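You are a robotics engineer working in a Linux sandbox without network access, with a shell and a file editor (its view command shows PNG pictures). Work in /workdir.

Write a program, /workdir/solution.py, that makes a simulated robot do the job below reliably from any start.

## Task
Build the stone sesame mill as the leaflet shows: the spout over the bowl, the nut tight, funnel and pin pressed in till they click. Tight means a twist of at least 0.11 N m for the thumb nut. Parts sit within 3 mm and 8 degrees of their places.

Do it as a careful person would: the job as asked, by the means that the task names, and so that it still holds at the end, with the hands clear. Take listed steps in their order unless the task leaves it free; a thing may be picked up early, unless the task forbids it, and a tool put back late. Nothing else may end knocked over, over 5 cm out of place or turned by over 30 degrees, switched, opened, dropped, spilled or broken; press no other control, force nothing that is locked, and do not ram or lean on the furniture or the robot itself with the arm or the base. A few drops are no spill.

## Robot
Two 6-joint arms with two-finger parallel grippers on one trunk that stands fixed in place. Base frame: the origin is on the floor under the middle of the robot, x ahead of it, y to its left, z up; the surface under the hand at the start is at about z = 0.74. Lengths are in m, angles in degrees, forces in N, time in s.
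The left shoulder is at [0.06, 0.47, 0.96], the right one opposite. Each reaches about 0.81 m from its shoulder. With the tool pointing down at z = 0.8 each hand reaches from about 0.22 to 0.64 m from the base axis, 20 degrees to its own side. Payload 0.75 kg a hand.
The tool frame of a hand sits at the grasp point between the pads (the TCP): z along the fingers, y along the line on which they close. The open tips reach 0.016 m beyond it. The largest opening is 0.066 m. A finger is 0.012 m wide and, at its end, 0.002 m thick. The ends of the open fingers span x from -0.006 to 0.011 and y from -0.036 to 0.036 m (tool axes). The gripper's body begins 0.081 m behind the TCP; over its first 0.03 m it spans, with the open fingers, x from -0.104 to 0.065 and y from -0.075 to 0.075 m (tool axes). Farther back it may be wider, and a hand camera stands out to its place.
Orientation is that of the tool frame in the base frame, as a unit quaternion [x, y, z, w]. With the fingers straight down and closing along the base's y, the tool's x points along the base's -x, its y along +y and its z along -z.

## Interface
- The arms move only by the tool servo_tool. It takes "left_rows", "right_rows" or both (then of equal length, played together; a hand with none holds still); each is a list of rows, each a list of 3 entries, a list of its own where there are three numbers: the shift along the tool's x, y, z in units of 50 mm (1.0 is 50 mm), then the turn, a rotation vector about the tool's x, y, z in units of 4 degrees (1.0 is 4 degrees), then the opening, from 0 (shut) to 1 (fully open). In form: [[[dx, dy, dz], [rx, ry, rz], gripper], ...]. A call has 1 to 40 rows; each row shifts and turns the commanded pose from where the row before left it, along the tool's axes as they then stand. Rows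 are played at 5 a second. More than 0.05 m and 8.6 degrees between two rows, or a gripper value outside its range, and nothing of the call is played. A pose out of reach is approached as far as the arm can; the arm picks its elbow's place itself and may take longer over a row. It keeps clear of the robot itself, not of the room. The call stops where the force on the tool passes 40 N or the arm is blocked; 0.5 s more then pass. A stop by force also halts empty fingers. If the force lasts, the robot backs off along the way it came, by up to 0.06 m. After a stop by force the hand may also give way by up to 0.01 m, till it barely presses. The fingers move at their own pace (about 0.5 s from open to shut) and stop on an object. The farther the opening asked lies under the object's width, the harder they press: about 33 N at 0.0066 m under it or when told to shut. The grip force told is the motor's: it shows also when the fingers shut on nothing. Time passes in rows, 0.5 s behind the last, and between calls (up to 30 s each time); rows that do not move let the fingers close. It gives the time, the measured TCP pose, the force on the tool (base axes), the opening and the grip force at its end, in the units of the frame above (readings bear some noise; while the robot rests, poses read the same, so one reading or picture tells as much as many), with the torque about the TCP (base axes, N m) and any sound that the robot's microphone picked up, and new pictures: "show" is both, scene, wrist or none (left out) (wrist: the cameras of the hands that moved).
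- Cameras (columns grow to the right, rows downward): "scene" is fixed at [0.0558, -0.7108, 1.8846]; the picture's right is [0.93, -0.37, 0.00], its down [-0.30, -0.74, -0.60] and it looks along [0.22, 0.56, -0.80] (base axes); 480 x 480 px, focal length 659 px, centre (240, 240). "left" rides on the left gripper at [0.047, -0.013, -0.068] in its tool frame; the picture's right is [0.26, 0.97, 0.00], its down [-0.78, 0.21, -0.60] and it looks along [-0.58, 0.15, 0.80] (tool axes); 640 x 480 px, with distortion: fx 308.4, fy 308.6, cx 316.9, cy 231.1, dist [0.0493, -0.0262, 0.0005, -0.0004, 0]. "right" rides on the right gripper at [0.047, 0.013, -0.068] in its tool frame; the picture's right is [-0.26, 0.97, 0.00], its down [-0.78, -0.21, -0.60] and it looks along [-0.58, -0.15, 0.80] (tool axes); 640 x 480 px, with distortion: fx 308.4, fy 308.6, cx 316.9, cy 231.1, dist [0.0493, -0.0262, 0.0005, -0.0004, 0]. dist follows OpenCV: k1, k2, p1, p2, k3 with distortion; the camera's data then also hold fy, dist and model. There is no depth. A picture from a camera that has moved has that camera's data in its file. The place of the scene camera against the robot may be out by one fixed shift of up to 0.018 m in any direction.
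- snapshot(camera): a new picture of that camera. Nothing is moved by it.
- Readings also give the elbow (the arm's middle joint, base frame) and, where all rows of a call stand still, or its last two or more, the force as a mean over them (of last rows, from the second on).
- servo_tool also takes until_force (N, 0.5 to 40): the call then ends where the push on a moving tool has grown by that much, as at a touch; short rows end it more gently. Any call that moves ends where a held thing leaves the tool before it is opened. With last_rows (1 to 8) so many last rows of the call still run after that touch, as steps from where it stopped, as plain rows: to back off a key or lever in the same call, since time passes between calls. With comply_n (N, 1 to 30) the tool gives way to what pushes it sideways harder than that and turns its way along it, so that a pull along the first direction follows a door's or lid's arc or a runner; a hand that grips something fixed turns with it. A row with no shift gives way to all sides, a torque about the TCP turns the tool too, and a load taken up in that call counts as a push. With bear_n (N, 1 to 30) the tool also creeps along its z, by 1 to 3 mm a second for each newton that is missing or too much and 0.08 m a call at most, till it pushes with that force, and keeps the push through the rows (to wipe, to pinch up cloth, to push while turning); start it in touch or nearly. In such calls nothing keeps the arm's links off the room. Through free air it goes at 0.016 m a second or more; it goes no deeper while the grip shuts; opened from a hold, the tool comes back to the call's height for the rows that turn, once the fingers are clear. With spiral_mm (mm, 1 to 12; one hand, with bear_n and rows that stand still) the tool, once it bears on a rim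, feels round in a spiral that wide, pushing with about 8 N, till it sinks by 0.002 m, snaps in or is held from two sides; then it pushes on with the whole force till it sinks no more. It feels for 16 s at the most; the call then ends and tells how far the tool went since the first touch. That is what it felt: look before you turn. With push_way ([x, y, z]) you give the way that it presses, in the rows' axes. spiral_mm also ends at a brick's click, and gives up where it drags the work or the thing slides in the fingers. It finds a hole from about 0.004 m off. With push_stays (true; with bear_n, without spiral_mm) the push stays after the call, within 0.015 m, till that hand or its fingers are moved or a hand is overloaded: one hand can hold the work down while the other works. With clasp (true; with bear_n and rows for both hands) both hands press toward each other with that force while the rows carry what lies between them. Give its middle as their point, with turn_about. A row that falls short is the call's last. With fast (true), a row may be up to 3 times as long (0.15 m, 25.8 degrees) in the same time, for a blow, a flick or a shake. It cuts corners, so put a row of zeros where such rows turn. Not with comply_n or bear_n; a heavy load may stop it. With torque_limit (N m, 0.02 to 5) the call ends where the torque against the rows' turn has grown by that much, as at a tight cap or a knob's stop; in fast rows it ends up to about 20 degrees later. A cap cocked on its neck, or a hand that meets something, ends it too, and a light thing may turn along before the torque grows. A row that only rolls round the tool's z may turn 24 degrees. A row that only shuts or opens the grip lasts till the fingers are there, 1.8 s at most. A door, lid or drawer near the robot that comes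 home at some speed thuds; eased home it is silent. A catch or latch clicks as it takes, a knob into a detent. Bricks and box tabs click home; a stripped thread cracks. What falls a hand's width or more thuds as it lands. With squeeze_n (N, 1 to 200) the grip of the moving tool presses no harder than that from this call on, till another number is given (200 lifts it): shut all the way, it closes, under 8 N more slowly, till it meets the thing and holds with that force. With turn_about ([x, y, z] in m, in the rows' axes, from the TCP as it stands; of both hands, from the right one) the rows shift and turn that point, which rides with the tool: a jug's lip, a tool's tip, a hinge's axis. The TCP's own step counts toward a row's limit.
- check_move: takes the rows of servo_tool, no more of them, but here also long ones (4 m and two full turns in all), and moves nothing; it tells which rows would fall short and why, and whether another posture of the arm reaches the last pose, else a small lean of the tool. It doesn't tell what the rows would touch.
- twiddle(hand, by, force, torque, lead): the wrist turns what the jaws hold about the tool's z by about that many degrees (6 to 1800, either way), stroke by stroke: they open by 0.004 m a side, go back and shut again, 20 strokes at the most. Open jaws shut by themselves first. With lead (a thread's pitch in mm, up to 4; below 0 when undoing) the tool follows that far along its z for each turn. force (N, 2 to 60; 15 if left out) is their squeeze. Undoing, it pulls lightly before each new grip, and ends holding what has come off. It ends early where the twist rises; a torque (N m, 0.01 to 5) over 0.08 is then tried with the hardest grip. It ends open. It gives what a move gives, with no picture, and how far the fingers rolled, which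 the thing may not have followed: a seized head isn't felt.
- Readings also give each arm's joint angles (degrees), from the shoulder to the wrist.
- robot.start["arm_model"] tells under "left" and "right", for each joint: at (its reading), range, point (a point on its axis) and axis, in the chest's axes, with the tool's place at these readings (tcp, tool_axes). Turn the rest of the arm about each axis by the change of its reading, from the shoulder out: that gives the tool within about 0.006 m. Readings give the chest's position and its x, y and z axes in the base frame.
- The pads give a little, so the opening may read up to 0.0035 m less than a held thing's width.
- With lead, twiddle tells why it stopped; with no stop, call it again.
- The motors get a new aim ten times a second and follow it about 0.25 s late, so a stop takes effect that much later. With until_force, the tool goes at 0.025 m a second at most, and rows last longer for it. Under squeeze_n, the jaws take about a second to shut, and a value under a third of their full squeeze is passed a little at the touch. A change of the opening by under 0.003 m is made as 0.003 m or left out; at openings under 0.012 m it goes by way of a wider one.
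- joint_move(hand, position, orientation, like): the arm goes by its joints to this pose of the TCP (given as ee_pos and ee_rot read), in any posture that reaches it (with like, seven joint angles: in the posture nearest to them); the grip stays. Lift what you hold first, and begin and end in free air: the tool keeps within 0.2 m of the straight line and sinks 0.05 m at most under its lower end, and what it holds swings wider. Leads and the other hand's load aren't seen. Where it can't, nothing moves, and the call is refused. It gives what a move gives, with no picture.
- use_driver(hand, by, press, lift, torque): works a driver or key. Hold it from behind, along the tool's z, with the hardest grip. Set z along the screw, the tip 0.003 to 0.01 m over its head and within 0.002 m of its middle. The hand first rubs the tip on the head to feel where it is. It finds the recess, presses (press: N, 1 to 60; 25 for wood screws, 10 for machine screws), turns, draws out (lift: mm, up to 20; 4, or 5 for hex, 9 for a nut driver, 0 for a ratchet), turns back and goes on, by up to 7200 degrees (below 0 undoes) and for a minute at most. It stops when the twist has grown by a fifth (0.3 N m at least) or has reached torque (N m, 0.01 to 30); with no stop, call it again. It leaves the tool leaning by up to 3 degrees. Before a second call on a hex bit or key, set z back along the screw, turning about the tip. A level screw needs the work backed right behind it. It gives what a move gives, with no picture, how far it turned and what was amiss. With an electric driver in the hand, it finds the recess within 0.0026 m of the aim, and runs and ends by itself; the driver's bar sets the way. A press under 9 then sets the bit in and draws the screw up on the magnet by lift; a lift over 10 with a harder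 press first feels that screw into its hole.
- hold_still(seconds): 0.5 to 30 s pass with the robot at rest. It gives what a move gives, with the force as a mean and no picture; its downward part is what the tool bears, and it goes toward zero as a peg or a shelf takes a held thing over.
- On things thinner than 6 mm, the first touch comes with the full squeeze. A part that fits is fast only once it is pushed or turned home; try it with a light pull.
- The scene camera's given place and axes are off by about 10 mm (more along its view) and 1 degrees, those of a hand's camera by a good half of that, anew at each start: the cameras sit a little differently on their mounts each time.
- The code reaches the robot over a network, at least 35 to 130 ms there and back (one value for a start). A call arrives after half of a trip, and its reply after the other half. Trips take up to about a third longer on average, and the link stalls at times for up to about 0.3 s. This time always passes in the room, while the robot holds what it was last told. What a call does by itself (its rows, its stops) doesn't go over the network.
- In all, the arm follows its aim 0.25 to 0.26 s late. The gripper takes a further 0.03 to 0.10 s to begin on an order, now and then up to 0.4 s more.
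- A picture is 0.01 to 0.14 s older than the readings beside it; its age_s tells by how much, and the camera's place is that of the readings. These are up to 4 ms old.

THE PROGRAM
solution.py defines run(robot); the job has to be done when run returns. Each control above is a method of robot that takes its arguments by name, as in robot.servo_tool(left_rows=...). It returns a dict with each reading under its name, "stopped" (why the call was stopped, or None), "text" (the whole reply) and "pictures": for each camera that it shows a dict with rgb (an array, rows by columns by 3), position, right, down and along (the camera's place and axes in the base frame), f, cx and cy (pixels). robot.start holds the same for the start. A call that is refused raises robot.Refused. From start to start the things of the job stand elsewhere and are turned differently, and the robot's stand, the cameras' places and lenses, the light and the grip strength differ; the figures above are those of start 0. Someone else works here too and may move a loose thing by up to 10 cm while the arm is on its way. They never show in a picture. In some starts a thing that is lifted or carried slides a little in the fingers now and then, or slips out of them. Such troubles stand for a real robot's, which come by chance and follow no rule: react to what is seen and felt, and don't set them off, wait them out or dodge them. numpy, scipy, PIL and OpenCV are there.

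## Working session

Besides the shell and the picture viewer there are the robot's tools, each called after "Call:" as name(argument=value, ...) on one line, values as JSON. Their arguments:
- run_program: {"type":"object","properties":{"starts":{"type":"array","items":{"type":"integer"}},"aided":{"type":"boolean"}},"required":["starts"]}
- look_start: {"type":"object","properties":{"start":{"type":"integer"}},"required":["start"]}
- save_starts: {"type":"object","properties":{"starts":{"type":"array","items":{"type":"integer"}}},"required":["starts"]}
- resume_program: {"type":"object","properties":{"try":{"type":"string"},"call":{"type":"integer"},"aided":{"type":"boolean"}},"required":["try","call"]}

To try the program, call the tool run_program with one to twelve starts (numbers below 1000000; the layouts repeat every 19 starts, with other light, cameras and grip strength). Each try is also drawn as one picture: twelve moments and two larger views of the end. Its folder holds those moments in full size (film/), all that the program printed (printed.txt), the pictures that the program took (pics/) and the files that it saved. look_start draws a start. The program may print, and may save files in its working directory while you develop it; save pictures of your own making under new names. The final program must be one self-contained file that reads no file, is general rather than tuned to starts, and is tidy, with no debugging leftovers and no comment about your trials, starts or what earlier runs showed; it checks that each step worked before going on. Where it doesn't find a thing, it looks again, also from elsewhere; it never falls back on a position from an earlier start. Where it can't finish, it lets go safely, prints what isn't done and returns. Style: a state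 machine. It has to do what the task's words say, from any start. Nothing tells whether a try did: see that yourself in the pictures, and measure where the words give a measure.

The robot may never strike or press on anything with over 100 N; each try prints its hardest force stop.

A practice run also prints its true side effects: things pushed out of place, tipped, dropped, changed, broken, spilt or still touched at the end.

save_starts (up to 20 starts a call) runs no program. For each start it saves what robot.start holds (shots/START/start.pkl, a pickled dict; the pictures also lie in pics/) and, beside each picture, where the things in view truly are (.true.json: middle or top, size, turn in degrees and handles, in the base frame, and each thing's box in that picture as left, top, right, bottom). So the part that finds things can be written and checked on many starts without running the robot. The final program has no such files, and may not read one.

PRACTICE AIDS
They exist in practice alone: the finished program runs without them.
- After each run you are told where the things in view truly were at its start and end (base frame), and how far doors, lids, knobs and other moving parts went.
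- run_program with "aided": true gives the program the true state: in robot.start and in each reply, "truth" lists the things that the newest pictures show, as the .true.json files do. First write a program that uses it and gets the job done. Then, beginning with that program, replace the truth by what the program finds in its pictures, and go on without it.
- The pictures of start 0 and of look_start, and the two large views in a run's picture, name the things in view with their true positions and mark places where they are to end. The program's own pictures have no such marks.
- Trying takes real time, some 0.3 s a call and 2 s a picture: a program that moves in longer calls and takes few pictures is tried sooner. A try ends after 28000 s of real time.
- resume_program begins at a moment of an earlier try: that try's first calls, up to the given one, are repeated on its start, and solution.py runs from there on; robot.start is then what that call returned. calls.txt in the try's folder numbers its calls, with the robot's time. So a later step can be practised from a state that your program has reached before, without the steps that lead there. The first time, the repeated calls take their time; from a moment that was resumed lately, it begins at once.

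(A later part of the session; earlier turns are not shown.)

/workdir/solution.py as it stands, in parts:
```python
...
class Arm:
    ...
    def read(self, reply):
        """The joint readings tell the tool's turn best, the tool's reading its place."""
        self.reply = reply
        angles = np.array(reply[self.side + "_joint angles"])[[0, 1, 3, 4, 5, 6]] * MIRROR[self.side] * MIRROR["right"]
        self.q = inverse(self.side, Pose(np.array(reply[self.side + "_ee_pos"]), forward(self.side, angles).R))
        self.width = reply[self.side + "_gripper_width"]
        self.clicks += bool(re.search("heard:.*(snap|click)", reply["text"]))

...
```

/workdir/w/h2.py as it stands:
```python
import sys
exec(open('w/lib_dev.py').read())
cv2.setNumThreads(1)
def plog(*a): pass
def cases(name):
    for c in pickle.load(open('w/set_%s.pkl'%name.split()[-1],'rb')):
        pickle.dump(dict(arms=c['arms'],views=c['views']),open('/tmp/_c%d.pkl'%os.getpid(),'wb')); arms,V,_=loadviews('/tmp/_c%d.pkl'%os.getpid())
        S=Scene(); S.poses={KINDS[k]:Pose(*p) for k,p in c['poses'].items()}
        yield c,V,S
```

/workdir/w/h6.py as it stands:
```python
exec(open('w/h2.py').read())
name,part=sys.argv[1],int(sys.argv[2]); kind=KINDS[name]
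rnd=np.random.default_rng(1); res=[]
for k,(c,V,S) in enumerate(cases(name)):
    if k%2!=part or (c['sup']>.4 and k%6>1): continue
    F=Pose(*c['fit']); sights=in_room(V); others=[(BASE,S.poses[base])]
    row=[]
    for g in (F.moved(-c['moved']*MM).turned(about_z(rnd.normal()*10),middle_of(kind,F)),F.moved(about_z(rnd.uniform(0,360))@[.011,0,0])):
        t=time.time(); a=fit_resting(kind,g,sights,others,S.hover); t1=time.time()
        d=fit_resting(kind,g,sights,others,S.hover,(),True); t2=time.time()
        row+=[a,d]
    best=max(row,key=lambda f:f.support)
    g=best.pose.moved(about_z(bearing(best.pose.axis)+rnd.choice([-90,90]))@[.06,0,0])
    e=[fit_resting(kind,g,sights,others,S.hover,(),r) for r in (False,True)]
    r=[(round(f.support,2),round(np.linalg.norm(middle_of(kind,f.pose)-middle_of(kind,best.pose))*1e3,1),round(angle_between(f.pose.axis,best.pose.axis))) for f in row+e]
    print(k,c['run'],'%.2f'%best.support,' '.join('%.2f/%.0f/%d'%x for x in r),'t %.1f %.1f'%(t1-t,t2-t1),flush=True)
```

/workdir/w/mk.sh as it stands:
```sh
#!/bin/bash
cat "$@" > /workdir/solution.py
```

View /workdir/w/t0.png

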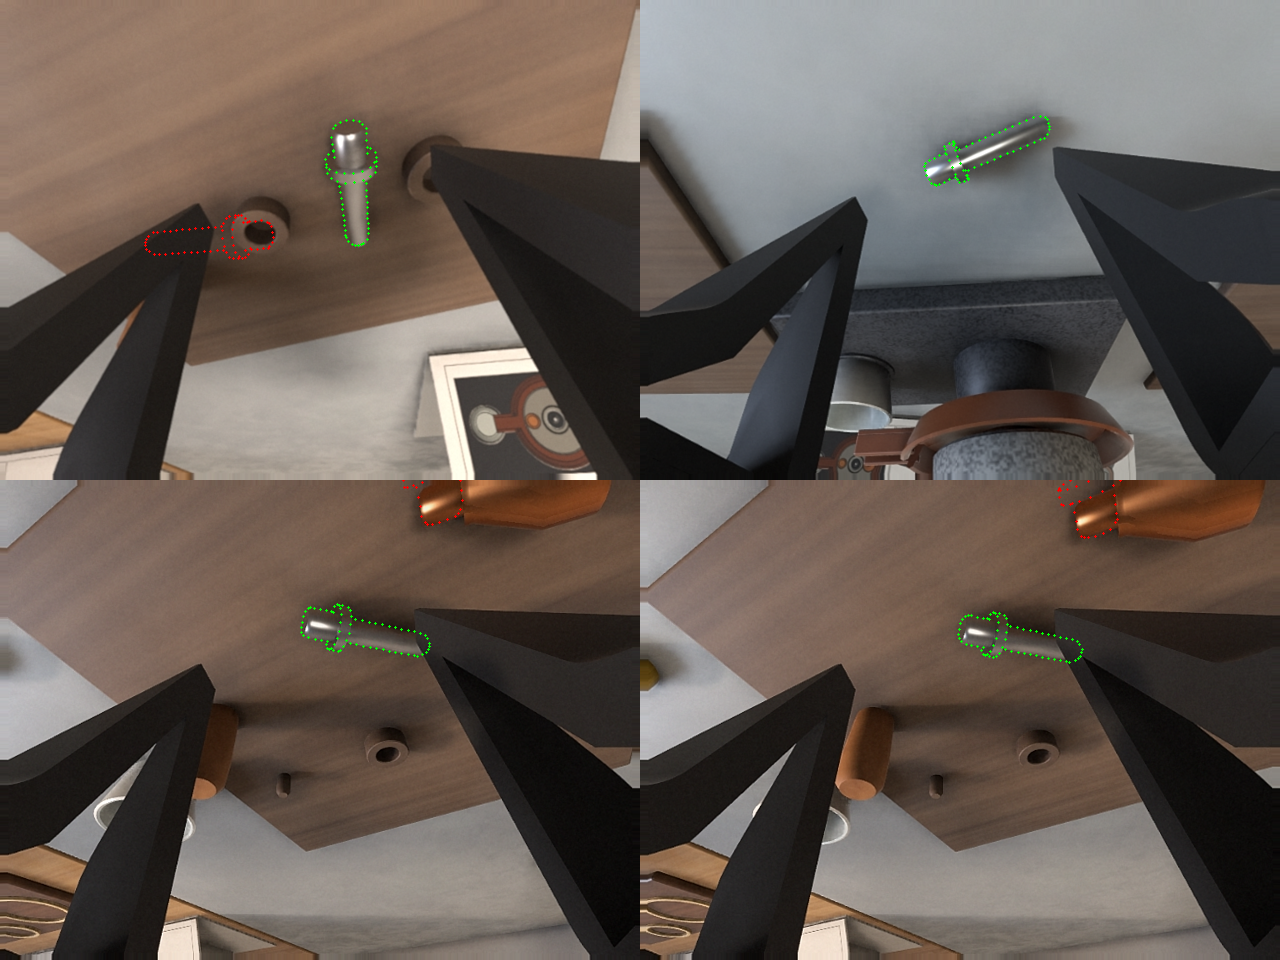

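```bash
cd /workdir; (OMP_NUM_THREADS=1 OPENBLAS_NUM_THREADS=1 timeout 300 python w/h6.py "funnel" 0 > w/o1.txt 2>&1 &
OMP_NUM_THREADS=1 OPENBLAS_NUM_THREADS=1 timeout 300 python w/h6.py "funnel" 1 > w/o2.txt 2>&1; wait); cat w/o1.txt w/o2.txt
```

```text
0 033_start50 0.39 0.15/26/133 0.25/3/9 0.39/0/0 0.39/0/0 0.14/64/117 0.16/54/85 t 0.9 5.3
2 033_start50 0.35 0.35/0/0 0.35/0/0 0.34/0/1 0.34/0/1 0.08/55/72 0.12/45/127 t 0.9 5.4
6 033_start51 0.42 0.42/0/0 0.42/0/0 0.14/11/112 0.42/0/0 0.15/62/17 0.20/67/16 t 1.0 6.0
10 033_start51 0.45 0.44/0/0 0.44/0/0 0.45/0/0 0.45/0/0 0.14/61/27 0.15/69/16 t 1.0 5.7
12 033_start54 0.53 0.51/0/0 0.51/0/0 0.32/35/111 0.53/0/0 0.22/63/43 0.27/57/37 t 0.4 2.6
18 033_start54 0.50 0.49/0/0 0.49/0/0 0.47/0/0 0.50/0/0 0.45/58/122 0.45/58/122 t 0.4 2.6
24 033_start55 0.57 0.56/0/0 0.57/0/0 0.26/17/114 0.56/0/0 0.21/54/28 0.21/54/28 t 0.9 5.1
30 033_start57 0.46 0.45/0/0 0.46/0/0 0.13/22/110 0.45/0/0 0.20/64/102 0.21/64/47 t 0.8 5.0
32 033_start57 0.38 0.37/0/1 0.37/0/1 0.35/0/1 0.38/0/0 0.15/54/70 0.15/54/70 t 0.9 5.8
36 033_start60 0.57 0.57/0/0 0.57/0/0 0.50/0/0 0.57/0/0 0.14/59/114 0.14/59/114 t 0.9 5.5
42 034_start73 0.37 0.33/1/2 0.37/0/0 0.32/2/3 0.33/1/2 0.31/62/29 0.31/62/29 t 0.9 5.5
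48 034_start76 0.54 0.52/0/0 0.54/0/0 0.39/6/101 0.53/0/0 0.20/55/14 0.23/67/7 t 0.9 5.6
54 034_start81 0.51 0.48/1/2 0.51/0/0 0.17/19/115 0.51/0/0 0.07/63/36 0.08/73/5 t 0.9 5.3
56 035_start72 0.33 0.29/0/0 0.31/0/0 0.13/16/133 0.33/0/0 0.20/60/133 0.21/46/82 t 1.0 6.0
58 035_start72 0.34 0.33/0/0 0.34/0/0 0.10/14/131 0.33/0/0 0.09/60/134 0.09/60/134 t 1.0 5.9
60 035_start76 0.58 0.57/0/0 0.58/0/0 0.18/16/8 0.58/0/0 0.08/60/121 0.10/56/56 t 0.9 5.3
66 035_start86 0.61 0.61/0/0 0.61/0/0 0.27/12/38 0.60/0/0 0.11/55/46 0.17/56/47 t 1.0 6.0
1 033_start50 0.37 0.22/3/13 0.27/3/10 0.37/0/0 0.37/0/0 0.12/57/67 0.14/55/84 t 0.9 5.2
7 033_start51 0.46 0.46/0/0 0.46/0/0 0.13/22/102 0.46/0/0 0.18/64/15 0.18/64/15 t 0.9 5.5
13 033_start54 0.48 0.46/0/0 0.48/0/0 0.44/0/0 0.45/0/0 0.46/64/113 0.46/64/113 t 0.4 2.5
19 033_start54 0.50 0.47/10/122 0.50/0/0 0.47/12/122 0.47/12/122 0.46/45/122 0.46/45/122 t 0.4 2.5
25 033_start55 0.48 0.45/0/1 0.47/0/0 0.44/0/1 0.48/0/0 0.02/50/98 0.03/44/80 t 0.9 5.7
29 033_start57 0.49 0.47/0/0 0.49/0/0 0.12/16/6 0.48/0/0 0.20/68/44 0.21/75/43 t 0.8 4.6
31 033_start57 0.37 0.37/0/0 0.37/0/0 0.17/15/113 0.37/0/0 0.14/58/40 0.14/58/40 t 0.8 5.0
37 033_start62 0.47 0.46/0/0 0.47/0/0 0.41/0/0 0.45/0/0 0.03/70/25 0.08/82/21 t 0.8 5.2
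39 034_start69 0.36 0.12/32/90 0.15/19/46 0.36/0/0 0.36/0/0 0.16/57/63 0.17/53/83 t 0.8 4.9
43 034_start73 0.55 0.55/0/0 0.55/0/0 0.55/0/0 0.55/0/0 0.28/44/57 0.28/44/57 t 0.9 5.1
49 034_start76 0.60 0.59/0/0 0.60/0/0 0.50/0/0 0.60/0/0 0.08/60/19 0.26/50/144 t 0.9 5.6
55 034_start81 0.47 0.46/0/0 0.46/0/0 0.12/22/110 0.47/0/0 0.09/66/82 0.13/70/90 t 1.1 6.6
57 035_start72 0.29 0.29/0/0 0.29/0/0 0.09/6/85 0.29/0/0 0.52/62/130 0.52/62/130 t 1.0 5.7
59 035_start72 0.38 0.11/31/142 0.38/0/0 0.09/26/56 0.11/24/125 0.14/45/82 0.25/48/82 t 1.0 5.9
61 035_start76 0.66 0.66/0/0 0.66/0/0 0.38/11/5 0.65/0/0 0.09/57/7 0.38/57/5 t 1.0 5.6
63 035_start83 0.39 0.35/0/0 0.39/0/0 0.11/8/78 0.38/0/0 0.04/58/140 0.06/49/71 t 1.0 6.1
65 035_start85 0.36 0.32/0/0 0.35/0/0 0.32/0/0 0.36/0/0 0.08/63/122 0.11/70/139 t 1.1 6.2
```

```bash
cd /workdir; cp -r src w/src_bak17; : > w/resume.txt; bash w/mk.sh src/*.py w/dev.py w/e6.py; cat w/e6.py; python -c "import ast;ast.parse(open('solution.py').read())"
```

```text
run=devrun
```

Call:
run_program(starts=[168,187,158,161,165,169,160,152,153,155,157,163], aided=true)

```text
start 168: the program ran to its end; ended at 1277 s after 670 calls; force stops 0; side effects: none; picture: runs/049_start168/film.png
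truly, at the start (base frame, m): mill base middle [0.456, 0.057, 0.826], turned -91.0 degrees; sesame bowl middle [0.385, -0.414, 0.757], turned -145.0 degrees; catch pan middle [0.399, 0.395, 0.756], turned -94.0 degrees; furrowed millstone middle [0.571, 0.496, 0.766], turned -54.0 degrees; runner stone middle [0.54, 0.299, 0.769], turned -14.0 degrees; brass collar middle [0.56, -0.348, 0.751], turned 174.0 degrees; wooden grip middle [0.485, -0.297, 0.771], turned -90.0 degrees; thumb nut middle [0.612, -0.04, 0.748], turned -116.0 degrees; copper funnel middle [0.625, 0.031, 0.752], turned -107.0 degrees; handle pin middle [0.42, -0.27, 0.756], turned 117.0 degrees; millstone board middle [0.45, 0.38, 0.744], turned -94.0 degrees; mill fittings board middle [0.455, -0.215, 0.751], turned -90.0 degrees
truly, at the end (base frame, m): mill base middle [0.456, 0.057, 0.826], turned -91.0 degrees; sesame bowl middle [0.456, -0.018, 0.779], turned -35.0 degrees; catch pan middle [0.457, 0.078, 0.814], turned -91.0 degrees; furrowed millstone middle [0.457, 0.092, 0.838], turned -90.0 degrees; runner stone middle [0.456, 0.093, 0.865], turned -89.0 degrees; brass collar middle [0.457, 0.092, 0.892], turned -55.0 degrees; wooden grip middle [0.457, 0.057, 0.899], turned -96.0 degrees; thumb nut middle [0.457, 0.092, 0.907], turned -129.0 degrees; copper funnel middle [0.456, 0.129, 0.882], turned -27.0 degrees; handle pin middle [0.458, 0.057, 0.888], turned 166.0 degrees; millstone board middle [0.45, 0.38, 0.744], turned -94.0 degrees; mill fittings board middle [0.455, -0.215, 0.751], turned -90.0 degrees
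The mill is built. The thumb nut bore 0.19 N m; funnel and pin clicked.

start 187: the program ran to its end; ended at 1264 s after 679 calls; force stops 0; side effects: none; picture: runs/049_start187/film.png
truly, at the start (base frame, m): mill base middle [0.456, 0.057, 0.826], turned -91.0 degrees; sesame bowl middle [0.385, -0.414, 0.757], turned -145.0 degrees; catch pan middle [0.399, 0.395, 0.756], turned -94.0 degrees; furrowed millstone middle [0.571, 0.496, 0.766], turned -54.0 degrees; runner stone middle [0.54, 0.299, 0.769], turned -14.0 degrees; brass collar middle [0.56, -0.348, 0.751], turned 174.0 degrees; wooden grip middle [0.485, -0.297, 0.771], turned -90.0 degrees; thumb nut middle [0.612, -0.04, 0.748], turned -116.0 degrees; copper funnel middle [0.625, 0.031, 0.752], turned -107.0 degrees; handle pin middle [0.42, -0.27, 0.756], turned 117.0 degrees; millstone board middle [0.45, 0.38, 0.744], turned -94.0 degrees; mill fittings board middle [0.455, -0.215, 0.751], turned -90.0 degrees; sesame mill leaflet middle [0.765, 0.018, 0.873], turned -90.0 degrees
truly, at the end (base frame, m): mill base middle [0.456, 0.057, 0.826], turned -91.0 degrees; sesame bowl middle [0.456, -0.019, 0.779], turned 174.0 degrees; catch pan middle [0.457, 0.078, 0.814], turned -91.0 degrees; furrowed millstone middle [0.456, 0.092, 0.838], turned -91.0 degrees; runner stone middle [0.457, 0.093, 0.865], turned -91.0 degrees; brass collar middle [0.456, 0.092, 0.892], turned -165.0 degrees; wooden grip middle [0.457, 0.056, 0.899], turned -106.0 degrees; thumb nut middle [0.457, 0.092, 0.907], turned -131.0 degrees; copper funnel middle [0.457, 0.129, 0.882], turned -36.0 degrees; handle pin middle [0.456, 0.056, 0.888], turned 169.0 degrees; millstone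 board middle [0.45, 0.38, 0.744], turned -94.0 degrees; mill fittings board middle [0.455, -0.215, 0.751], turned -90.0 degrees
The mill is built. The thumb nut bore 0.21 N m; funnel and pin clicked.

start 158: the program ran to its end; ended at 1398 s after 748 calls; force stops 0; side effects: none; picture: runs/049_start158/film.png
truly, at the start (base frame, m): mill base middle [0.505, -0.018, 0.826], turned -14.0 degrees; sesame bowl middle [0.504, -0.425, 0.757], turned -180.0 degrees; catch pan middle [0.43, 0.386, 0.756], turned 173.0 degrees; furrowed millstone middle [0.629, 0.439, 0.763], turned -84.0 degrees; runner stone middle [0.61, 0.264, 0.769], turned 88.0 degrees; brass collar middle [0.387, -0.439, 0.746], turned 104.0 degrees; wooden grip middle [0.472, -0.349, 0.771], turned 24.0 degrees; thumb nut middle [0.348, -0.305, 0.748], turned 76.0 degrees; copper funnel middle [0.612, -0.193, 0.76], turned 105.0 degrees; handle pin middle [0.465, -0.262, 0.756], turned 50.0 degrees; mill fittings board middle [0.505, -0.265, 0.751], turned -90.0 degrees; millstone board middle [0.513, 0.285, 0.744], turned -91.0 degrees
truly, at the end (base frame, m): mill base middle [0.505, -0.018, 0.826], turned -14.0 degrees; sesame bowl middle [0.579, -0.035, 0.779], turned -167.0 degrees; catch pan middle [0.485, -0.013, 0.814], turned -14.0 degrees; furrowed millstone middle [0.471, -0.009, 0.838], turned -107.0 degrees; runner stone middle [0.47, -0.01, 0.865], turned -14.0 degrees; brass collar middle [0.471, -0.01, 0.892], turned -108.0 degrees; wooden grip middle [0.506, -0.019, 0.899], turned 151.0 degrees; thumb nut middle [0.471, -0.009, 0.907], turned 131.0 degrees; copper funnel middle [0.435, -0.001, 0.882], turned 106.0 degrees; handle pin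 middle [0.505, -0.018, 0.888], turned -128.0 degrees; mill fittings board middle [0.505, -0.265, 0.751], turned -90.0 degrees; millstone board middle [0.513, 0.285, 0.744], turned -91.0 degrees
Trouble in step VERIFY (bowl): the bowl isn't in its place
The mill is built. The thumb nut bore 0.18 N m; funnel and pin clicked.

start 161: the program ran to its end; ended at 1275 s after 687 calls; force stops 0; side effects: none; picture: runs/049_start161/film.png
truly, at the start (base frame, m): mill base middle [0.453, 0.017, 0.826], turned -83.0 degrees; sesame bowl middle [0.292, -0.456, 0.757], turned -136.0 degrees; catch pan middle [0.348, 0.329, 0.756], turned -93.0 degrees; furrowed millstone middle [0.543, 0.427, 0.766], turned 142.0 degrees; runner stone middle [0.472, 0.249, 0.769], turned -93.0 degrees; brass collar middle [0.35, -0.351, 0.754], turned 80.0 degrees; wooden grip middle [0.399, -0.327, 0.771], turned 13.0 degrees; thumb nut middle [0.296, -0.355, 0.756], turned 122.0 degrees; copper funnel middle [0.517, -0.158, 0.76], turned -93.0 degrees; handle pin middle [0.389, -0.247, 0.756], turned 90.0 degrees; millstone board middle [0.399, 0.315, 0.744], turned -93.0 degrees; mill fittings board middle [0.405, -0.265, 0.751], turned -90.0 degrees; sesame mill leaflet middle [0.716, -0.045, 0.873], turned -94.0 degrees
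truly, at the end (base frame, m): mill base middle [0.453, 0.017, 0.826], turned -83.0 degrees; sesame bowl middle [0.461, -0.058, 0.779], turned 144.0 degrees; catch pan middle [0.451, 0.038, 0.814], turned -83.0 degrees; furrowed millstone middle [0.449, 0.052, 0.838], turned 96.0 degrees; runner stone middle [0.449, 0.052, 0.865], turned -81.0 degrees; brass collar middle [0.449, 0.052, 0.892], turned 147.0 degrees; wooden grip middle [0.454, 0.017, 0.899], turned -12.0 degrees; thumb nut middle [0.449, 0.052, 0.907], turned 77.0 degrees; copper funnel middle [0.443, 0.088, 0.882], turned -171.0 degrees; handle pin middle [0.455, 0.017, 0.888], turned -68.0 degrees; millstone board middle [0.399, 0.315, 0.744], turned -93.0 degrees; mill fittings board middle [0.405, -0.265, 0.751], turned -90.0 degrees
The mill is built. The thumb nut bore 0.18 N m; funnel and pin clicked.

start 165: the program ran to its end; ended at 1379 s after 700 calls; force stops 0; side effects: none; picture: runs/049_start165/film.png
truly, at the start (base frame, m): mill base middle [0.498, 0.057, 0.826], turned -86.0 degrees; sesame bowl middle [0.385, -0.387, 0.757], turned -101.0 degrees; catch pan middle [0.453, 0.376, 0.756], turned -95.0 degrees; furrowed millstone middle [0.645, 0.425, 0.766], turned 119.0 degrees; runner stone middle [0.574, 0.291, 0.769], turned -95.0 degrees; brass collar middle [0.544, -0.096, 0.754], turned 79.0 degrees; wooden grip middle [0.494, -0.294, 0.771], turned -158.0 degrees; thumb nut middle [0.478, -0.406, 0.748], turned 147.0 degrees; copper funnel middle [0.426, -0.238, 0.76], turned -156.0 degrees; handle pin middle [0.494, -0.181, 0.756], turned -57.0 degrees; mill fittings board middle [0.505, -0.215, 0.751], turned -90.0 degrees; millstone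 board middle [0.504, 0.36, 0.744], turned -95.0 degrees
truly, at the end (base frame, m): mill base middle [0.498, 0.057, 0.826], turned -86.0 degrees; sesame bowl middle [0.503, -0.018, 0.779], turned -9.0 degrees; catch pan middle [0.496, 0.078, 0.814], turned -87.0 degrees; furrowed millstone middle [0.495, 0.092, 0.838], turned 95.0 degrees; runner stone middle [0.495, 0.092, 0.865], turned -87.0 degrees; brass collar middle [0.495, 0.092, 0.892], turned 53.0 degrees; wooden grip middle [0.497, 0.056, 0.899], turned -164.0 degrees; thumb nut middle [0.495, 0.092, 0.907], turned 153.0 degrees; copper funnel middle [0.493, 0.128, 0.882], turned 6.0 degrees; handle pin middle [0.497, 0.056, 0.888], turned 167.0 degrees; millstone board middle [0.504, 0.36, 0.744], turned -95.0 degrees; blue tea bowl middle [0.473, -0.638, 0.763], turned -90.0 degrees; mill fittings board middle [0.505, -0.215, 0.751], turned -90.0 degrees
The mill is built. The thumb nut bore 0.25 N m; funnel and pin clicked.

start 169: the program ran to its end; ended at 1371 s after 717 calls; force stops 0; side effects: none; picture: runs/049_start169/film.png
truly, at the start (base frame, m): mill base middle [0.449, 0.056, 0.826], turned 169.0 degrees; sesame bowl middle [0.571, -0.169, 0.765], turned -138.0 degrees; catch pan middle [0.352, 0.382, 0.756], turned -93.0 degrees; furrowed millstone middle [0.59, 0.437, 0.765], turned 102.0 degrees; runner stone middle [0.547, 0.305, 0.769], turned 87.0 degrees; brass collar middle [0.56, -0.346, 0.752], turned 69.0 degrees; wooden grip middle [0.466, -0.308, 0.771], turned 126.0 degrees; thumb nut middle [0.325, -0.38, 0.748], turned 171.0 degrees; copper funnel middle [0.5, -0.401, 0.752], turned -158.0 degrees; handle pin middle [0.457, -0.21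, 0.756], turned -78.0 degrees; mill fittings board middle [0.455, -0.215, 0.751], turned -90.0 degrees; millstone board middle [0.447, 0.384, 0.744], turned -89.0 degrees; sesame mill leaflet middle [0.746, 0.112, 0.873], turned -83.0 degrees
truly, at the end (base frame, m): mill base middle [0.449, 0.056, 0.826], turned 169.0 degrees; sesame bowl middle [0.376, 0.071, 0.779], turned -63.0 degrees; catch pan middle [0.47, 0.051, 0.814], turned 170.0 degrees; furrowed millstone middle [0.484, 0.049, 0.838], turned 83.0 degrees; runner stone middle [0.483, 0.049, 0.865], turned 171.0 degrees; brass collar middle [0.484, 0.049, 0.892], turned 36.0 degrees; wooden grip middle [0.448, 0.055, 0.899], turned 91.0 degrees; thumb nut middle [0.484, 0.049, 0.907], turned -52.0 degrees; copper funnel middle [0.519, 0.044, 0.882], turned 73.0 degrees; handle pin middle [0.448, 0.055, 0.888], turned 157.0 degrees; millstone board middle [0.447, 0.384, 0.744], turned -89.0 degrees; mill fittings board middle [0.455, -0.215, 0.751], turned -90.0 degrees
Trouble in step PICK (brass collar): the fingers missed the brass collar
The mill is built. The thumb nut bore 0.22 N m; funnel and pin clicked.

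start 160: the program ran to its end; ended at 1298 s after 684 calls; force stops 0; side effects: none; picture: runs/049_start160/film.png
truly, at the start (base frame, m): mill base middle [0.462, -0.03, 0.826], turned 167.0 degrees; sesame bowl middle [0.346, -0.261, 0.765], turned -137.0 degrees; catch pan middle [0.376, 0.28, 0.756], turned -82.0 degrees; furrowed millstone middle [0.531, 0.411, 0.766], turned -68.0 degrees; runner stone middle [0.513, 0.226, 0.769], turned -82.0 degrees; brass collar middle [0.53, -0.258, 0.754], turned 71.0 degrees; wooden grip middle [0.506, -0.385, 0.771], turned 80.0 degrees; thumb nut middle [0.38, -0.353, 0.756], turned -74.0 degrees; copper funnel middle [0.344, -0.424, 0.76], turned -30.0 degrees; handle pin middle [0.46, -0.366, 0.756], turned 11.0 degrees; mill fittings board middle [0.456, -0.319, 0.751], turned -83.0 degrees; millstone board middle [0.429, 0.276, 0.744], turned -82.0 degrees
truly, at the end (base frame, m): mill base middle [0.462, -0.03, 0.826], turned 167.0 degrees; sesame bowl middle [0.388, -0.013, 0.779], turned -18.0 degrees; catch pan middle [0.482, -0.035, 0.814], turned 168.0 degrees; furrowed millstone middle [0.496, -0.038, 0.838], turned -106.0 degrees; runner stone middle [0.496, -0.038, 0.865], turned 168.0 degrees; brass collar middle [0.496, -0.038, 0.892], turned -158.0 degrees; wooden grip middle [0.462, -0.03, 0.899], turned 61.0 degrees; thumb nut middle [0.496, -0.038, 0.907], turned 30.0 degrees; copper funnel middle [0.531, -0.046, 0.882], turned 93.0 degrees; handle pin middle [0.462, -0.03, 0.888], turned 166.0 degrees; millstone board middle [0.429, 0.276, 0.744], turned -82.0 degrees; mill fittings board middle [0.456, -0.319, 0.751], turned -83.0 degrees
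Trouble in step PICK (handle pin): the right arm was stopped: stopped in row 7 (right hand): the held thing left the tool; the commanded pose is now the measured one
The mill is built. The thumb nut bore 0.23 N m; funnel and pin clicked.

start 152: the program ran to its end; ended at 1343 s after 703 calls; force stops 0; side effects: none; picture: runs/049_start152/film.png
truly, at the start (base frame, m): mill base middle [0.434, 0.055, 0.826], turned 173.0 degrees; sesame bowl middle [0.37, -0.089, 0.765], turned 14.0 degrees; catch pan middle [0.354, 0.315, 0.756], turned -83.0 degrees; furrowed millstone middle [0.513, 0.457, 0.765], turned -128.0 degrees; runner stone middle [0.54, 0.243, 0.769], turned 79.0 degrees; brass collar middle [0.296, -0.295, 0.754], turned 95.0 degrees; wooden grip middle [0.44, -0.283, 0.771], turned -93.0 degrees; thumb nut middle [0.466, -0.376, 0.748], turned 66.0 degrees; copper funnel middle [0.613, -0.072, 0.752], turned -142.0 degrees; handle pin middle [0.461, -0.153, 0.756], turned 61.0 degrees; mill fittings board middle [0.414, -0.2, 0.751], turned -93.0 degrees; millstone board middle [0.436, 0.316, 0.744], turned -89.0 degrees
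truly, at the end (base frame, m): mill base middle [0.434, 0.055, 0.826], turned 173.0 degrees; sesame bowl middle [0.36, 0.063, 0.779], turned 109.0 degrees; catch pan middle [0.454, 0.052, 0.814], turned 173.0 degrees; furrowed millstone middle [0.468, 0.05, 0.838], turned -94.0 degrees; runner stone middle [0.469, 0.05, 0.865], turned 173.0 degrees; brass collar middle [0.469, 0.05, 0.892], turned 47.0 degrees; wooden grip middle [0.434, 0.055, 0.899], turned -132.0 degrees; thumb nut middle [0.468, 0.05, 0.907], turned -125.0 degrees; copper funnel middle [0.505, 0.046, 0.882], turned 96.0 degrees; handle pin middle [0.433, 0.055, 0.888], turned 92.0 degrees; millstone board middle [0.436, 0.316, 0.744], turned -89.0 degrees; mill fittings board middle [0.414, -0.2, 0.751], turned -93.0 degrees; blue tea bowl middle [0.423, -0.638, 0.763], turned -90.0 degrees
The mill is built. The thumb nut bore 0.22 N m; funnel and pin clicked.

start 153: the program ran to its end; ended at 1263 s after 683 calls; force stops 0; side effects: none; picture: runs/049_start153/film.png
truly, at the start (base frame, m): mill base middle [0.512, -0.094, 0.826], turned -96.0 degrees; sesame bowl middle [0.583, -0.271, 0.765], turned 120.0 degrees; catch pan middle [0.413, 0.204, 0.756], turned 107.0 degrees; furrowed millstone middle [0.616, 0.358, 0.765], turned -82.0 degrees; runner stone middle [0.566, 0.157, 0.769], turned -86.0 degrees; brass collar middle [0.521, -0.591, 0.746], turned -111.0 degrees; wooden grip middle [0.489, -0.429, 0.771], turned 10.0 degrees; thumb nut middle [0.399, -0.543, 0.748], turned 174.0 degrees; copper funnel middle [0.499, -0.277, 0.76], turned 89.0 degrees; handle pin middle [0.535, -0.377, 0.776], turned -90.0 degrees; millstone board middle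 [0.486, 0.214, 0.744], turned -86.0 degrees; mill fittings board middle [0.505, -0.365, 0.751], turned -90.0 degrees
truly, at the end (base frame, m): mill base middle [0.512, -0.094, 0.826], turned -96.0 degrees; sesame bowl middle [0.504, -0.167, 0.779], turned 12.0 degrees; catch pan middle [0.514, -0.073, 0.814], turned -96.0 degrees; furrowed millstone middle [0.516, -0.059, 0.838], turned -99.0 degrees; runner stone middle [0.516, -0.059, 0.865], turned -96.0 degrees; brass collar middle [0.516, -0.059, 0.892], turned 39.0 degrees; wooden grip middle [0.511, -0.094, 0.899], turned 7.0 degrees; thumb nut middle [0.516, -0.059, 0.907], turned -58.0 degrees; copper funnel middle [0.52, -0.024, 0.882], turned 177.0 degrees; handle pin middle [0.512, -0.095, 0.888], turned -101.0 degrees; mill fittings board middle [0.503, -0.365, 0.751], turned -90.0 degrees; millstone board middle [0.486, 0.214, 0.744], turned -86.0 degrees
The mill is built. The thumb nut bore 0.25 N m; funnel and pin clicked.

start 155: the program ran to its end; ended at 1314 s after 680 calls; force stops 0; side effects: none; picture: runs/049_start155/film.png
truly, at the start (base frame, m): mill base middle [0.42, 0.008, 0.826], turned -89.0 degrees; sesame bowl middle [0.26, 0.041, 0.757], turned -34.0 degrees; catch pan middle [0.325, 0.344, 0.756], turned -91.0 degrees; furrowed millstone middle [0.533, 0.381, 0.764], turned -166.0 degrees; runner stone middle [0.491, 0.231, 0.769], turned 93.0 degrees; brass collar middle [0.484, -0.178, 0.754], turned 14.0 degrees; wooden grip middle [0.454, -0.367, 0.771], turned 6.0 degrees; thumb nut middle [0.272, -0.042, 0.748], turned 12.0 degrees; copper funnel middle [0.27, -0.095, 0.752], turned 47.0 degrees; handle pin middle [0.379, -0.287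, 0.756], turned -44.0 degrees; mill fittings board middle [0.405, -0.265, 0.751], turned -90.0 degrees; millstone board middle [0.376, 0.332, 0.744], turned -91.0 degrees; sesame mill leaflet middle [0.693, 0.034, 0.873], turned -96.0 degrees
truly, at the end (base frame, m): mill base middle [0.42, 0.008, 0.826], turned -89.0 degrees; sesame bowl middle [0.421, -0.066, 0.779], turned 150.0 degrees; catch pan middle [0.421, 0.029, 0.814], turned -89.0 degrees; furrowed millstone middle [0.42, 0.043, 0.838], turned 178.0 degrees; runner stone middle [0.42, 0.043, 0.865], turned -88.0 degrees; brass collar middle [0.42, 0.043, 0.892], turned -75.0 degrees; wooden grip middle [0.421, 0.008, 0.899], turned -21.0 degrees; thumb nut middle [0.42, 0.043, 0.907], turned 130.0 degrees; copper funnel middle [0.419, 0.079, 0.882], turned -176.0 degrees; handle pin middle [0.421, 0.007, 0.888], turned -123.0 degrees; millstone board middle [0.376, 0.332, 0.744], turned -91.0 degrees; mill fittings board middle [0.405, -0.265, 0.751], turned -90.0 degrees; blue tea bowl middle [0.373, -0.688, 0.763], turned -90.0 degrees
Trouble in step PICK (furrowed stone): the left arm was stopped: stopped in row 7 (left hand): the held thing left the tool; the commanded pose is now the measured one
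The mill is built. The thumb nut bore 0.24 N m; funnel and pin clicked.

start 157: the program ran to its end; ended at 2486 s after 1232 calls; force stops 0; side effects: mill funnel on the floor; picture: runs/049_start157/film.png
truly, at the start (base frame, m): mill base middle [0.499, 0.062, 0.826], turned -113.0 degrees; sesame bowl middle [0.607, -0.211, 0.761], turned -47.0 degrees; catch pan middle [0.398, 0.376, 0.756], turned -77.0 degrees; furrowed millstone middle [0.535, 0.548, 0.764], turned -127.0 degrees; runner stone middle [0.54, 0.333, 0.769], turned -77.0 degrees; brass collar middle [0.315, -0.103, 0.752], turned 95.0 degrees; wooden grip middle [0.43, -0.311, 0.771], turned -170.0 degrees; thumb nut middle [0.425, -0.374, 0.748], turned 68.0 degrees; copper funnel middle [0.296, -0.018, 0.752], turned 118.0 degrees; handle pin middle [0.434, -0.162, 0.756], turned -130.0 degrees; mill fittings board middle [0.455, -0.215, 0.751], turned -90.0 degrees; millstone board middle [0.452, 0.377, 0.744], turned -77.0 degrees
truly, at the end (base frame, m): mill base middle [0.499, 0.062, 0.826], turned -113.0 degrees; sesame bowl middle [0.47, -0.008, 0.779], turned -29.0 degrees; catch pan middle [0.507, 0.081, 0.814], turned -112.0 degrees; furrowed millstone middle [0.513, 0.094, 0.838], turned -111.0 degrees; runner stone middle [0.512, 0.094, 0.865], turned -114.0 degrees; brass collar middle [0.513, 0.094, 0.892], turned 160.0 degrees; wooden grip middle [0.43, -0.311, 0.771], turned -170.0 degrees; thumb nut middle [0.513, 0.094, 0.907], turned 54.0 degrees; handle pin middle [0.437, -0.165, 0.756], turned -53.0 degrees; millstone board middle [0.452, 0.377, 0.744], turned -77.0 degrees; mill fittings board middle [0.455, -0.215, 0.751],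 turned -90.0 degrees
Trouble in step PRESS (funnel): the funnel doesn't click
Trouble in step LOCATE (funnel): the funnel isn't found
Trouble in step LOCATE (funnel): the funnel isn't found
Trouble in step LOCATE (funnel): the funnel isn't found
Trouble in step LOCATE (funnel): the funnel isn't found
Trouble in step LOCATE (funnel): the funnel isn't found
Trouble in step LOCATE (funnel): the funnel isn't found
Trouble in step LOCATE (funnel): the funnel isn't found
Not done: funnel, handle pin, wooden grip.

start 163: the program ran to its end; ended at 1474 s after 812 calls; force stops 0; side effects: none; picture: runs/049_start163/film.png
truly, at the start (base frame, m): mill base middle [0.426, -0.007, 0.826], turned -164.0 degrees; sesame bowl middle [0.337, -0.176, 0.765], turned 47.0 degrees; catch pan middle [0.393, 0.29, 0.756], turned 104.0 degrees; furrowed millstone middle [0.579, 0.32, 0.766], turned -100.0 degrees; runner stone middle [0.542, 0.199, 0.769], turned -96.0 degrees; brass collar middle [0.559, -0.18, 0.754], turned 95.0 degrees; wooden grip middle [0.485, -0.347, 0.771], turned -90.0 degrees; thumb nut middle [0.337, -0.306, 0.756], turned 6.0 degrees; copper funnel middle [0.559, -0.376, 0.76], turned 131.0 degrees; handle pin middle [0.418, -0.224, 0.756], turned 172.0 degrees; mill fittings board middle [0.455, -0.265, 0.751], turned -90.0 degrees; millstone board middle [0.473, 0.269, 0.744], turned -96.0 degrees
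truly, at the end (base frame, m): mill base middle [0.477, -0.005, 0.826], turned -163.0 degrees; sesame bowl middle [0.406, -0.026, 0.779], turned 125.0 degrees; catch pan middle [0.498, 0.001, 0.814], turned -163.0 degrees; furrowed millstone middle [0.511, 0.005, 0.838], turned -167.0 degrees; runner stone middle [0.511, 0.005, 0.865], turned -162.0 degrees; brass collar middle [0.511, 0.005, 0.892], turned 134.0 degrees; wooden grip middle [0.477, -0.004, 0.899], turned -98.0 degrees; thumb nut middle [0.511, 0.005, 0.907], turned 111.0 degrees; copper funnel middle [0.545, 0.016, 0.882], turned 116.0 degrees; handle pin middle [0.477, -0.005, 0.888], turned -166.0 degrees; mill fittings board middle [0.455, -0.265, 0.751], turned -90.0 degrees; millstone board middle [0.473, 0.269, 0.744], turned -96.0 degrees
Trouble in step CARRY (furrowed stone): the base isn't where it was
The mill is built. The thumb nut bore 0.18 N m; funnel and pin clicked.
```

```bash
cd /workdir; grep -n "funnel" runs/049_start157/log.txt | head -30; echo; awk '/^LOCATE funnel/{f=1} f' runs/049_start157/log.txt | head -90 | cut -c1-260
```

```text
15:   find funnel [([0.3, -0.014, 0.754], 0.267, 0.59, 0.306)] [0.296, -0.018, 0.752]
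292:LOCATE funnel n 512 t 1298
293:   inspect funnel right sup 0.62 moved [-0.5 -0.2  0.3] tilt 71 yaw 28.7  hover -0.8 [ 0.2995 -0.0143  0.7547] [0.296, -0.018, 0.752] 118.0
294:PLAN funnel n 517 t 1321
296:LOCATE funnel n 517 t 1323
297:   inspect funnel left sup 0.49 moved [ 0.5  0.3 -1. ] tilt 70 yaw 29.4  hover -1.6 [ 0.3001 -0.0139  0.7537] [0.296, -0.018, 0.752] 118.0
298:PLAN funnel n 522 t 1343
300:AIM funnel n 522 t 1344
303:PICK funnel n 526 t 1355
305:   refit funnel sup 0.70 n 130 moved [0.8 0.2 0.4] [-0.1  0.3 -0.3]
306:   refit funnel sup 0.38 n 343 moved [0.5 0.1 0.2] [ 0.2 -0.4  0.6]
309:   refit funnel sup 0.48 n 500 moved [0.6 0.1 0.3] [-0.2  0.3 -0.4]
312:CARRY funnel n 536 t 1370
316:ENTER funnel n 540 t 1383
324:LOWER funnel n 549 t 1401
326:RELEASE funnel n 550 t 1404
328:PRESS funnel n 553 t 1410
330:   refit funnel sup 0.63 n 86 moved [-1.1  0.2  1.4] [-0. -0. -0.]
343:TROUBLE the funnel doesn't click
344:RECOVER funnel n 571 t 1465
345:CHOOSE funnel n 571 t 1465
346:FIND_MILL funnel n 571 t 1465
349:CHOOSE funnel n 621 t 1579
350:LOCATE funnel n 621 t 1579
352:   inspect funnel left sup 0.15 moved [ 2.1 -0.9  2.2] tilt 1 yaw -111.4  hover 126.5 [0.5292 0.1319 0.8915] [-0.204, 0.268, 0.012] -87.0
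353:   seek funnel []
354:   seek funnel [([0.245, -0.047, 0.766], 0.024, 0.13, 0.02)]
355:TROUBLE the funnel isn't found
356:RECOVER funnel n 674 t 1681
357:CHOOSE funnel n 674 t 1682

LOCATE funnel n 512 t 1298
   inspect funnel right sup 0.62 moved [-0.5 -0.2  0.3] tilt 71 yaw 28.7  hover -0.8 [ 0.2995 -0.0143  0.7547] [0.296, -0.018, 0.752] 118.0
PLAN funnel n 517 t 1321
   move 5.8 left True lean 50 [-5.   0.  46.1]
LOCATE funnel n 517 t 1323
   inspect funnel left sup 0.49 moved [ 0.5  0.3 -1. ] tilt 70 yaw 29.4  hover -1.6 [ 0.3001 -0.0139  0.7537] [0.296, -0.018, 0.752] 118.0
PLAN funnel n 522 t 1343
   move 5.8 left True lean 50 [-5.   0.  46.1]
AIM funnel n 522 t 1344
   refit runner stone sup 0.55 n 247 moved [-0.3  0.2 -0.4] [0.  0.  0.1]
   runner turned by 0.1
PICK funnel n 526 t 1355
   refit base sup 0.50 n 47 moved [0.5 0.7 0.3] [-0.  0. -0.]
   refit funnel sup 0.70 n 130 moved [0.8 0.2 0.4] [-0.1  0.3 -0.3]
   refit funnel sup 0.38 n 343 moved [0.5 0.1 0.2] [ 0.2 -0.4  0.6]
      down 14 lag [-0.7  1.2 -0.8] dq [0.01 0.06 0.06 0.05 0.23 0.01] F [-0.2, 1.3, 3.6] M [0.09, 0.28, -0.06] w 43.9 n 531
      down 0 lag [-0.3  1.4  0. ] dq [ 0.03 -0.26  0.5   0.08 -0.19  0.24] F [0.5, 0.7, 2.9] M [0.26, 0.11, -0.18] w 43.9 n 532
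   refit funnel sup 0.48 n 500 moved [0.6 0.1 0.3] [-0.2  0.3 -0.4]
      shut lag [-0.9  2.5 -2.2] dq [0.06 0.17 0.14 0.13 0.34 0.16] F [-5.5, 7.1, 3.9] M [0.11, 0.02, -0.1] w 33.3 n 534
   in hand sup 0.73/0.77 [32.8  0.5 33.3] moved [ 2.2 -1.7 -1.4] [ 1.3  0.3 -1.7] wide [ 2.3 -1.8 -1.6] [ 1.3  0.4 -1.7] w 33.3 n 125 125
CARRY funnel n 536 t 1370
      over lag [ 3.1 -0.2  2.7] dq [ 0.01  0.3  -1.18  0.41  0.22 -0.53] F [-1.6, 1.4, 3.4] M [-0.03, 0.16, -0.21] w 33.1 n 538
   in hand sup 0.64/0.72 [32.8  0.5 33.3] moved [ 2.3 -1.6 -1.3] [ 0.9  0.8 -1.3] wide [ 2.4 -1.8 -1.6] [ 1.   1.  -1.8] w 33.1 n 127 124
   refit base sup 0.50 n 50 moved [-0.4 -2.5 -0.5] [ 0.  -0.   0.1]
ENTER funnel n 540 t 1383
      down 14 lag [ 0.2  0.3 -3.2] dq [ 0.01  0.45 -0.3   0.2   0.19 -0.51] F [3.3, -0.8, 3.4] M [0.15, 0.13, -0.22] w 33.1 n 541
      down 0 lag [-0.8  1.5 -0.7] dq [ 0.11  0.06 -0.04  0.21  0.47  0.32] F [0.3, -0.2, 4.3] M [0.13, 0.17, -0.27] w 33.1 n 542
      down 14 lag [0.8 1.1 0.7] dq [ 0.15 -0.2   0.31 -0.17 -0.27  0.22] F [1.2, -0.4, 4.7] M [0.11, 0.14, -0.25] w 33.1 n 544
      down 0 lag [ 1.1  1.2 -0.8] dq [ 0.11  0.1  -0.13  0.22 -0.   -0.13] F [0.1, 0.5, 2.6] M [0.13, 0.11, -0.26] w 33.1 n 545
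      down 14 lag [0.9 0.5 0.1] dq [ 0.04 -0.01 -0.07  0.13 -0.11 -0.31] F [3.0, 0.0, 4.7] M [0.15, 0.11, -0.27] w 33.1 n 547
      down 0 lag [-0.1  0.2  0.2] dq [-0.01 -0.01 -0.08  0.13  0.11 -0.19] F [1.3, 1.6, 4.4] M [0.11, 0.08, -0.25] w 33.1 n 548
      probe 0 0 h 2.0 tilt 0.1 truth [0.527, 0.127, 0.883] lag [ 0.   0.2 -2. ] dq [ 0.04  0.01  0.48 -0.32 -0.43  0.11] F [8.2, -0.6, 4.6] M [0.15, 0.11, -0.25] w 33.1 n 549
LOWER funnel n 549 t 1401
      h 2.0 stuck 1 lag [0.1 0.1 2. ] dq [ 0.06 -0.35  0.44 -0.41 -0.28 -0.12] F [4.3, 0.8, 5.6] M [0.15, 0.19, -0.26] w 33.1 n 550
RELEASE funnel n 550 t 1404
      eased lag [0.1 0.1 1. ] dq [ 0.08 -0.2   0.38 -0.47 -0.22 -0.11] F [2.2, 1.6, 5.3] M [0.2, 0.17, -0.26] w 33.1 n 551
PRESS funnel n 553 t 1410
   pressing left lean 20 [-38.  46.  55.   7.  61. -28.]
   refit funnel sup 0.63 n 86 moved [-1.1  0.2  1.4] [-0. -0. -0.]
      down 14 lag [-2.8 -1.9 -2.1] dq [-0.22  0.12  0.07 -0.34  0.22  0.08] F [4.4, -3.6, 4.2] M [0.12, 0.34, 0.05] w 15.1 n 556
      down 0 lag [-0.5 -0.8  2.9] dq [-0.09 -0.1  -0.38 -0.03  0.47  0.28] F [2.3, -2.1, 4.5] M [0.1, 0.31, 0.08] w 15.1 n 557
      down 14 lag [-1.4 -1.1 -2.9] dq [-0.09  0.01  0.51 -0.21 -0.49 -0.41] F [-4.0, 2.9, 0.1] M [-0.21, -0.1, 0.0] w 15.1 n 559
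      down 0 lag [-0.2 -0.   1.7] dq [-0.06 -0.25  0.18  0.16 -0.14 -0.19] F [1.5, -1.1, 4.3] M [0.11, 0.32, 0.02] w 15.1 n 560
      push 4 sunk -0.8 lag [-1.7  1.  -3.5] dq [-0.03  0.04  0.53  0.01 -0.11  0.22] F [-1.2, 1.5, 6.1] M [-0.13, -0.23, -0.08] w 15.0 n 562
      push 8 sunk 3.5 lag [-2.  2. -2.] dq [ 0.01 -0.09  0.41  0.03  0.31  0.11] F [7.1, -6.7, 15.7] M [0.21, 0.3, 0.03] w 14.4 n 563
      push 11 sunk 5.5 lag [-2.2  2.4 -0.5] dq [ 0.04 -0.25  0.4  -0.01  0.48 -0.  ] F [-2.0, -0.5, 16.1] M [-0.11, -0.1, -0.07] w 14.3 n 564
      push 14 sunk 6.0 lag [-2.3  2.3 -0.5] dq [-0.01 -0.25  0.42  0.1   0.47 -0.15] F [1.3, -1.2, 21.4] M [0.17, 0.3, -0.02] w 14.1 n 565
      push 17 sunk 6.5 lag [-2.4  2.1 -0.5] dq [ 0.08 -0.1   0.07 -0.31  0.87  0.17] F [6.0, -5.9, 16.6] M [-0.04, -0.08, -0.04] w 13.7 n 566
      push 20 sunk 7.0 lag [-2.8  2.4 -0.2] dq [ 0.05 -0.36  0.51 -0.2   0.48  0.05] F [9.4, -7.3, 19.4] M [0.2, 0.23, -0.02] w 13.7 n 567
      push 23 sunk 7.2 lag [-1.8  2.  -0.6] dq [ 0.04 -0.26  0.47  0.01  0.22 -0.08] F [7.2, -7.8, 24.9] M [0.44, 0.27, -0.01] w 13.3 n 568
      push 26 sunk 7.7 lag [-2.   2.4 -0.2] dq [ 0.11 -0.56  0.99 -0.13 -0.3   0.02] F [11.6, -10.1, 28.3] M [0.22, 0.36, -0.02] w 13.3 n 569
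TROUBLE the funnel doesn't click
RECOVER funnel n 571 t 1465
CHOOSE funnel n 571 t 1465
FIND_MILL funnel n 571 t 1465
   call 593 servo_tool ['heard: thud, thud, thud, thud']
   refit base sup 0.53 n 142 moved [-0.1  1.7 -0.3] [ 0.1 -0.2  0.2]
CHOOSE funnel n 621 t 1579
LOCATE funnel n 621 t 1579
   on seat sup 0.16 [ 3.1  0.7 -0.9] tilt 0.6
   inspect funnel left sup 0.15 moved [ 2.1 -0.9  2.2] tilt 1 yaw -111.4  hover 126.5 [0.5292 0.1319 0.8915] [-0.204, 0.268, 0.012] -87.0
   seek funnel []
   seek funnel [([0.245, -0.047, 0.766], 0.024, 0.13, 0.02)]
TROUBLE the funnel isn't found
RECOVER funnel n 674 t 1681
CHOOSE funnel n 674 t 1682
FIND_MILL funnel n 674 t 1682
   refit base sup 0.52 n 143 moved [ 0.1  1.5 -0.2] [-0.  -0.2  0.1]
CHOOSE funnel n 725 t 1814
LOCATE funnel n 725 t 1814
   on seat sup 0.19 [ 1.8  1.9 -1.6] tilt 0.1
   seek funnel [([0.231, -0.049, 0.755], 0.022, 0.37, 0.055), ([0.24, 0.189, 0.756], 0.022, 0.17, 0.026)]
   inspect funnel right sup 0.22 moved [ -6.4 -14.8  -4.6] tilt 77 yaw 0.4  hover -6.2 [ 0.2246 -0.0638  0.7507] [-0.204, 0.268, 0.012] -87.0
TROUBLE the funnel isn't found
RECOVER funnel n 770 t 1914
CHOOSE funnel n 770 t 1914
FIND_MILL funnel n 770 t 1914
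   refit base sup 0.56 n 143 moved [-0.   1.3 -0.1] [-0.  -0.1  0. ]
CHOOSE funnel n 821 t 2008
LOCATE funnel n 821 t 2008
   on seat sup 0.17 [ 1.3  1.8 -1.6] tilt 0.2
   seek funnel [([0.24, 0.186, 0.753], 0.022, 0.19, 0.028)]
TROUBLE the funnel isn't found
RECOVER funnel n 862 t 2084
CHOOSE funnel n 862 t 2084
FIND_MILL funnel n 862 t 2084
   refit base sup 0.51 n 144 moved [ 0.1  1.5 -0.1] [-0.  -0.2  0.1]
CHOOSE funnel n 913 t 2179
LOCATE funnel n 913 t 2179
   on seat sup 0.19 [ 1.4  1.2 -1.9] tilt 1.9
```

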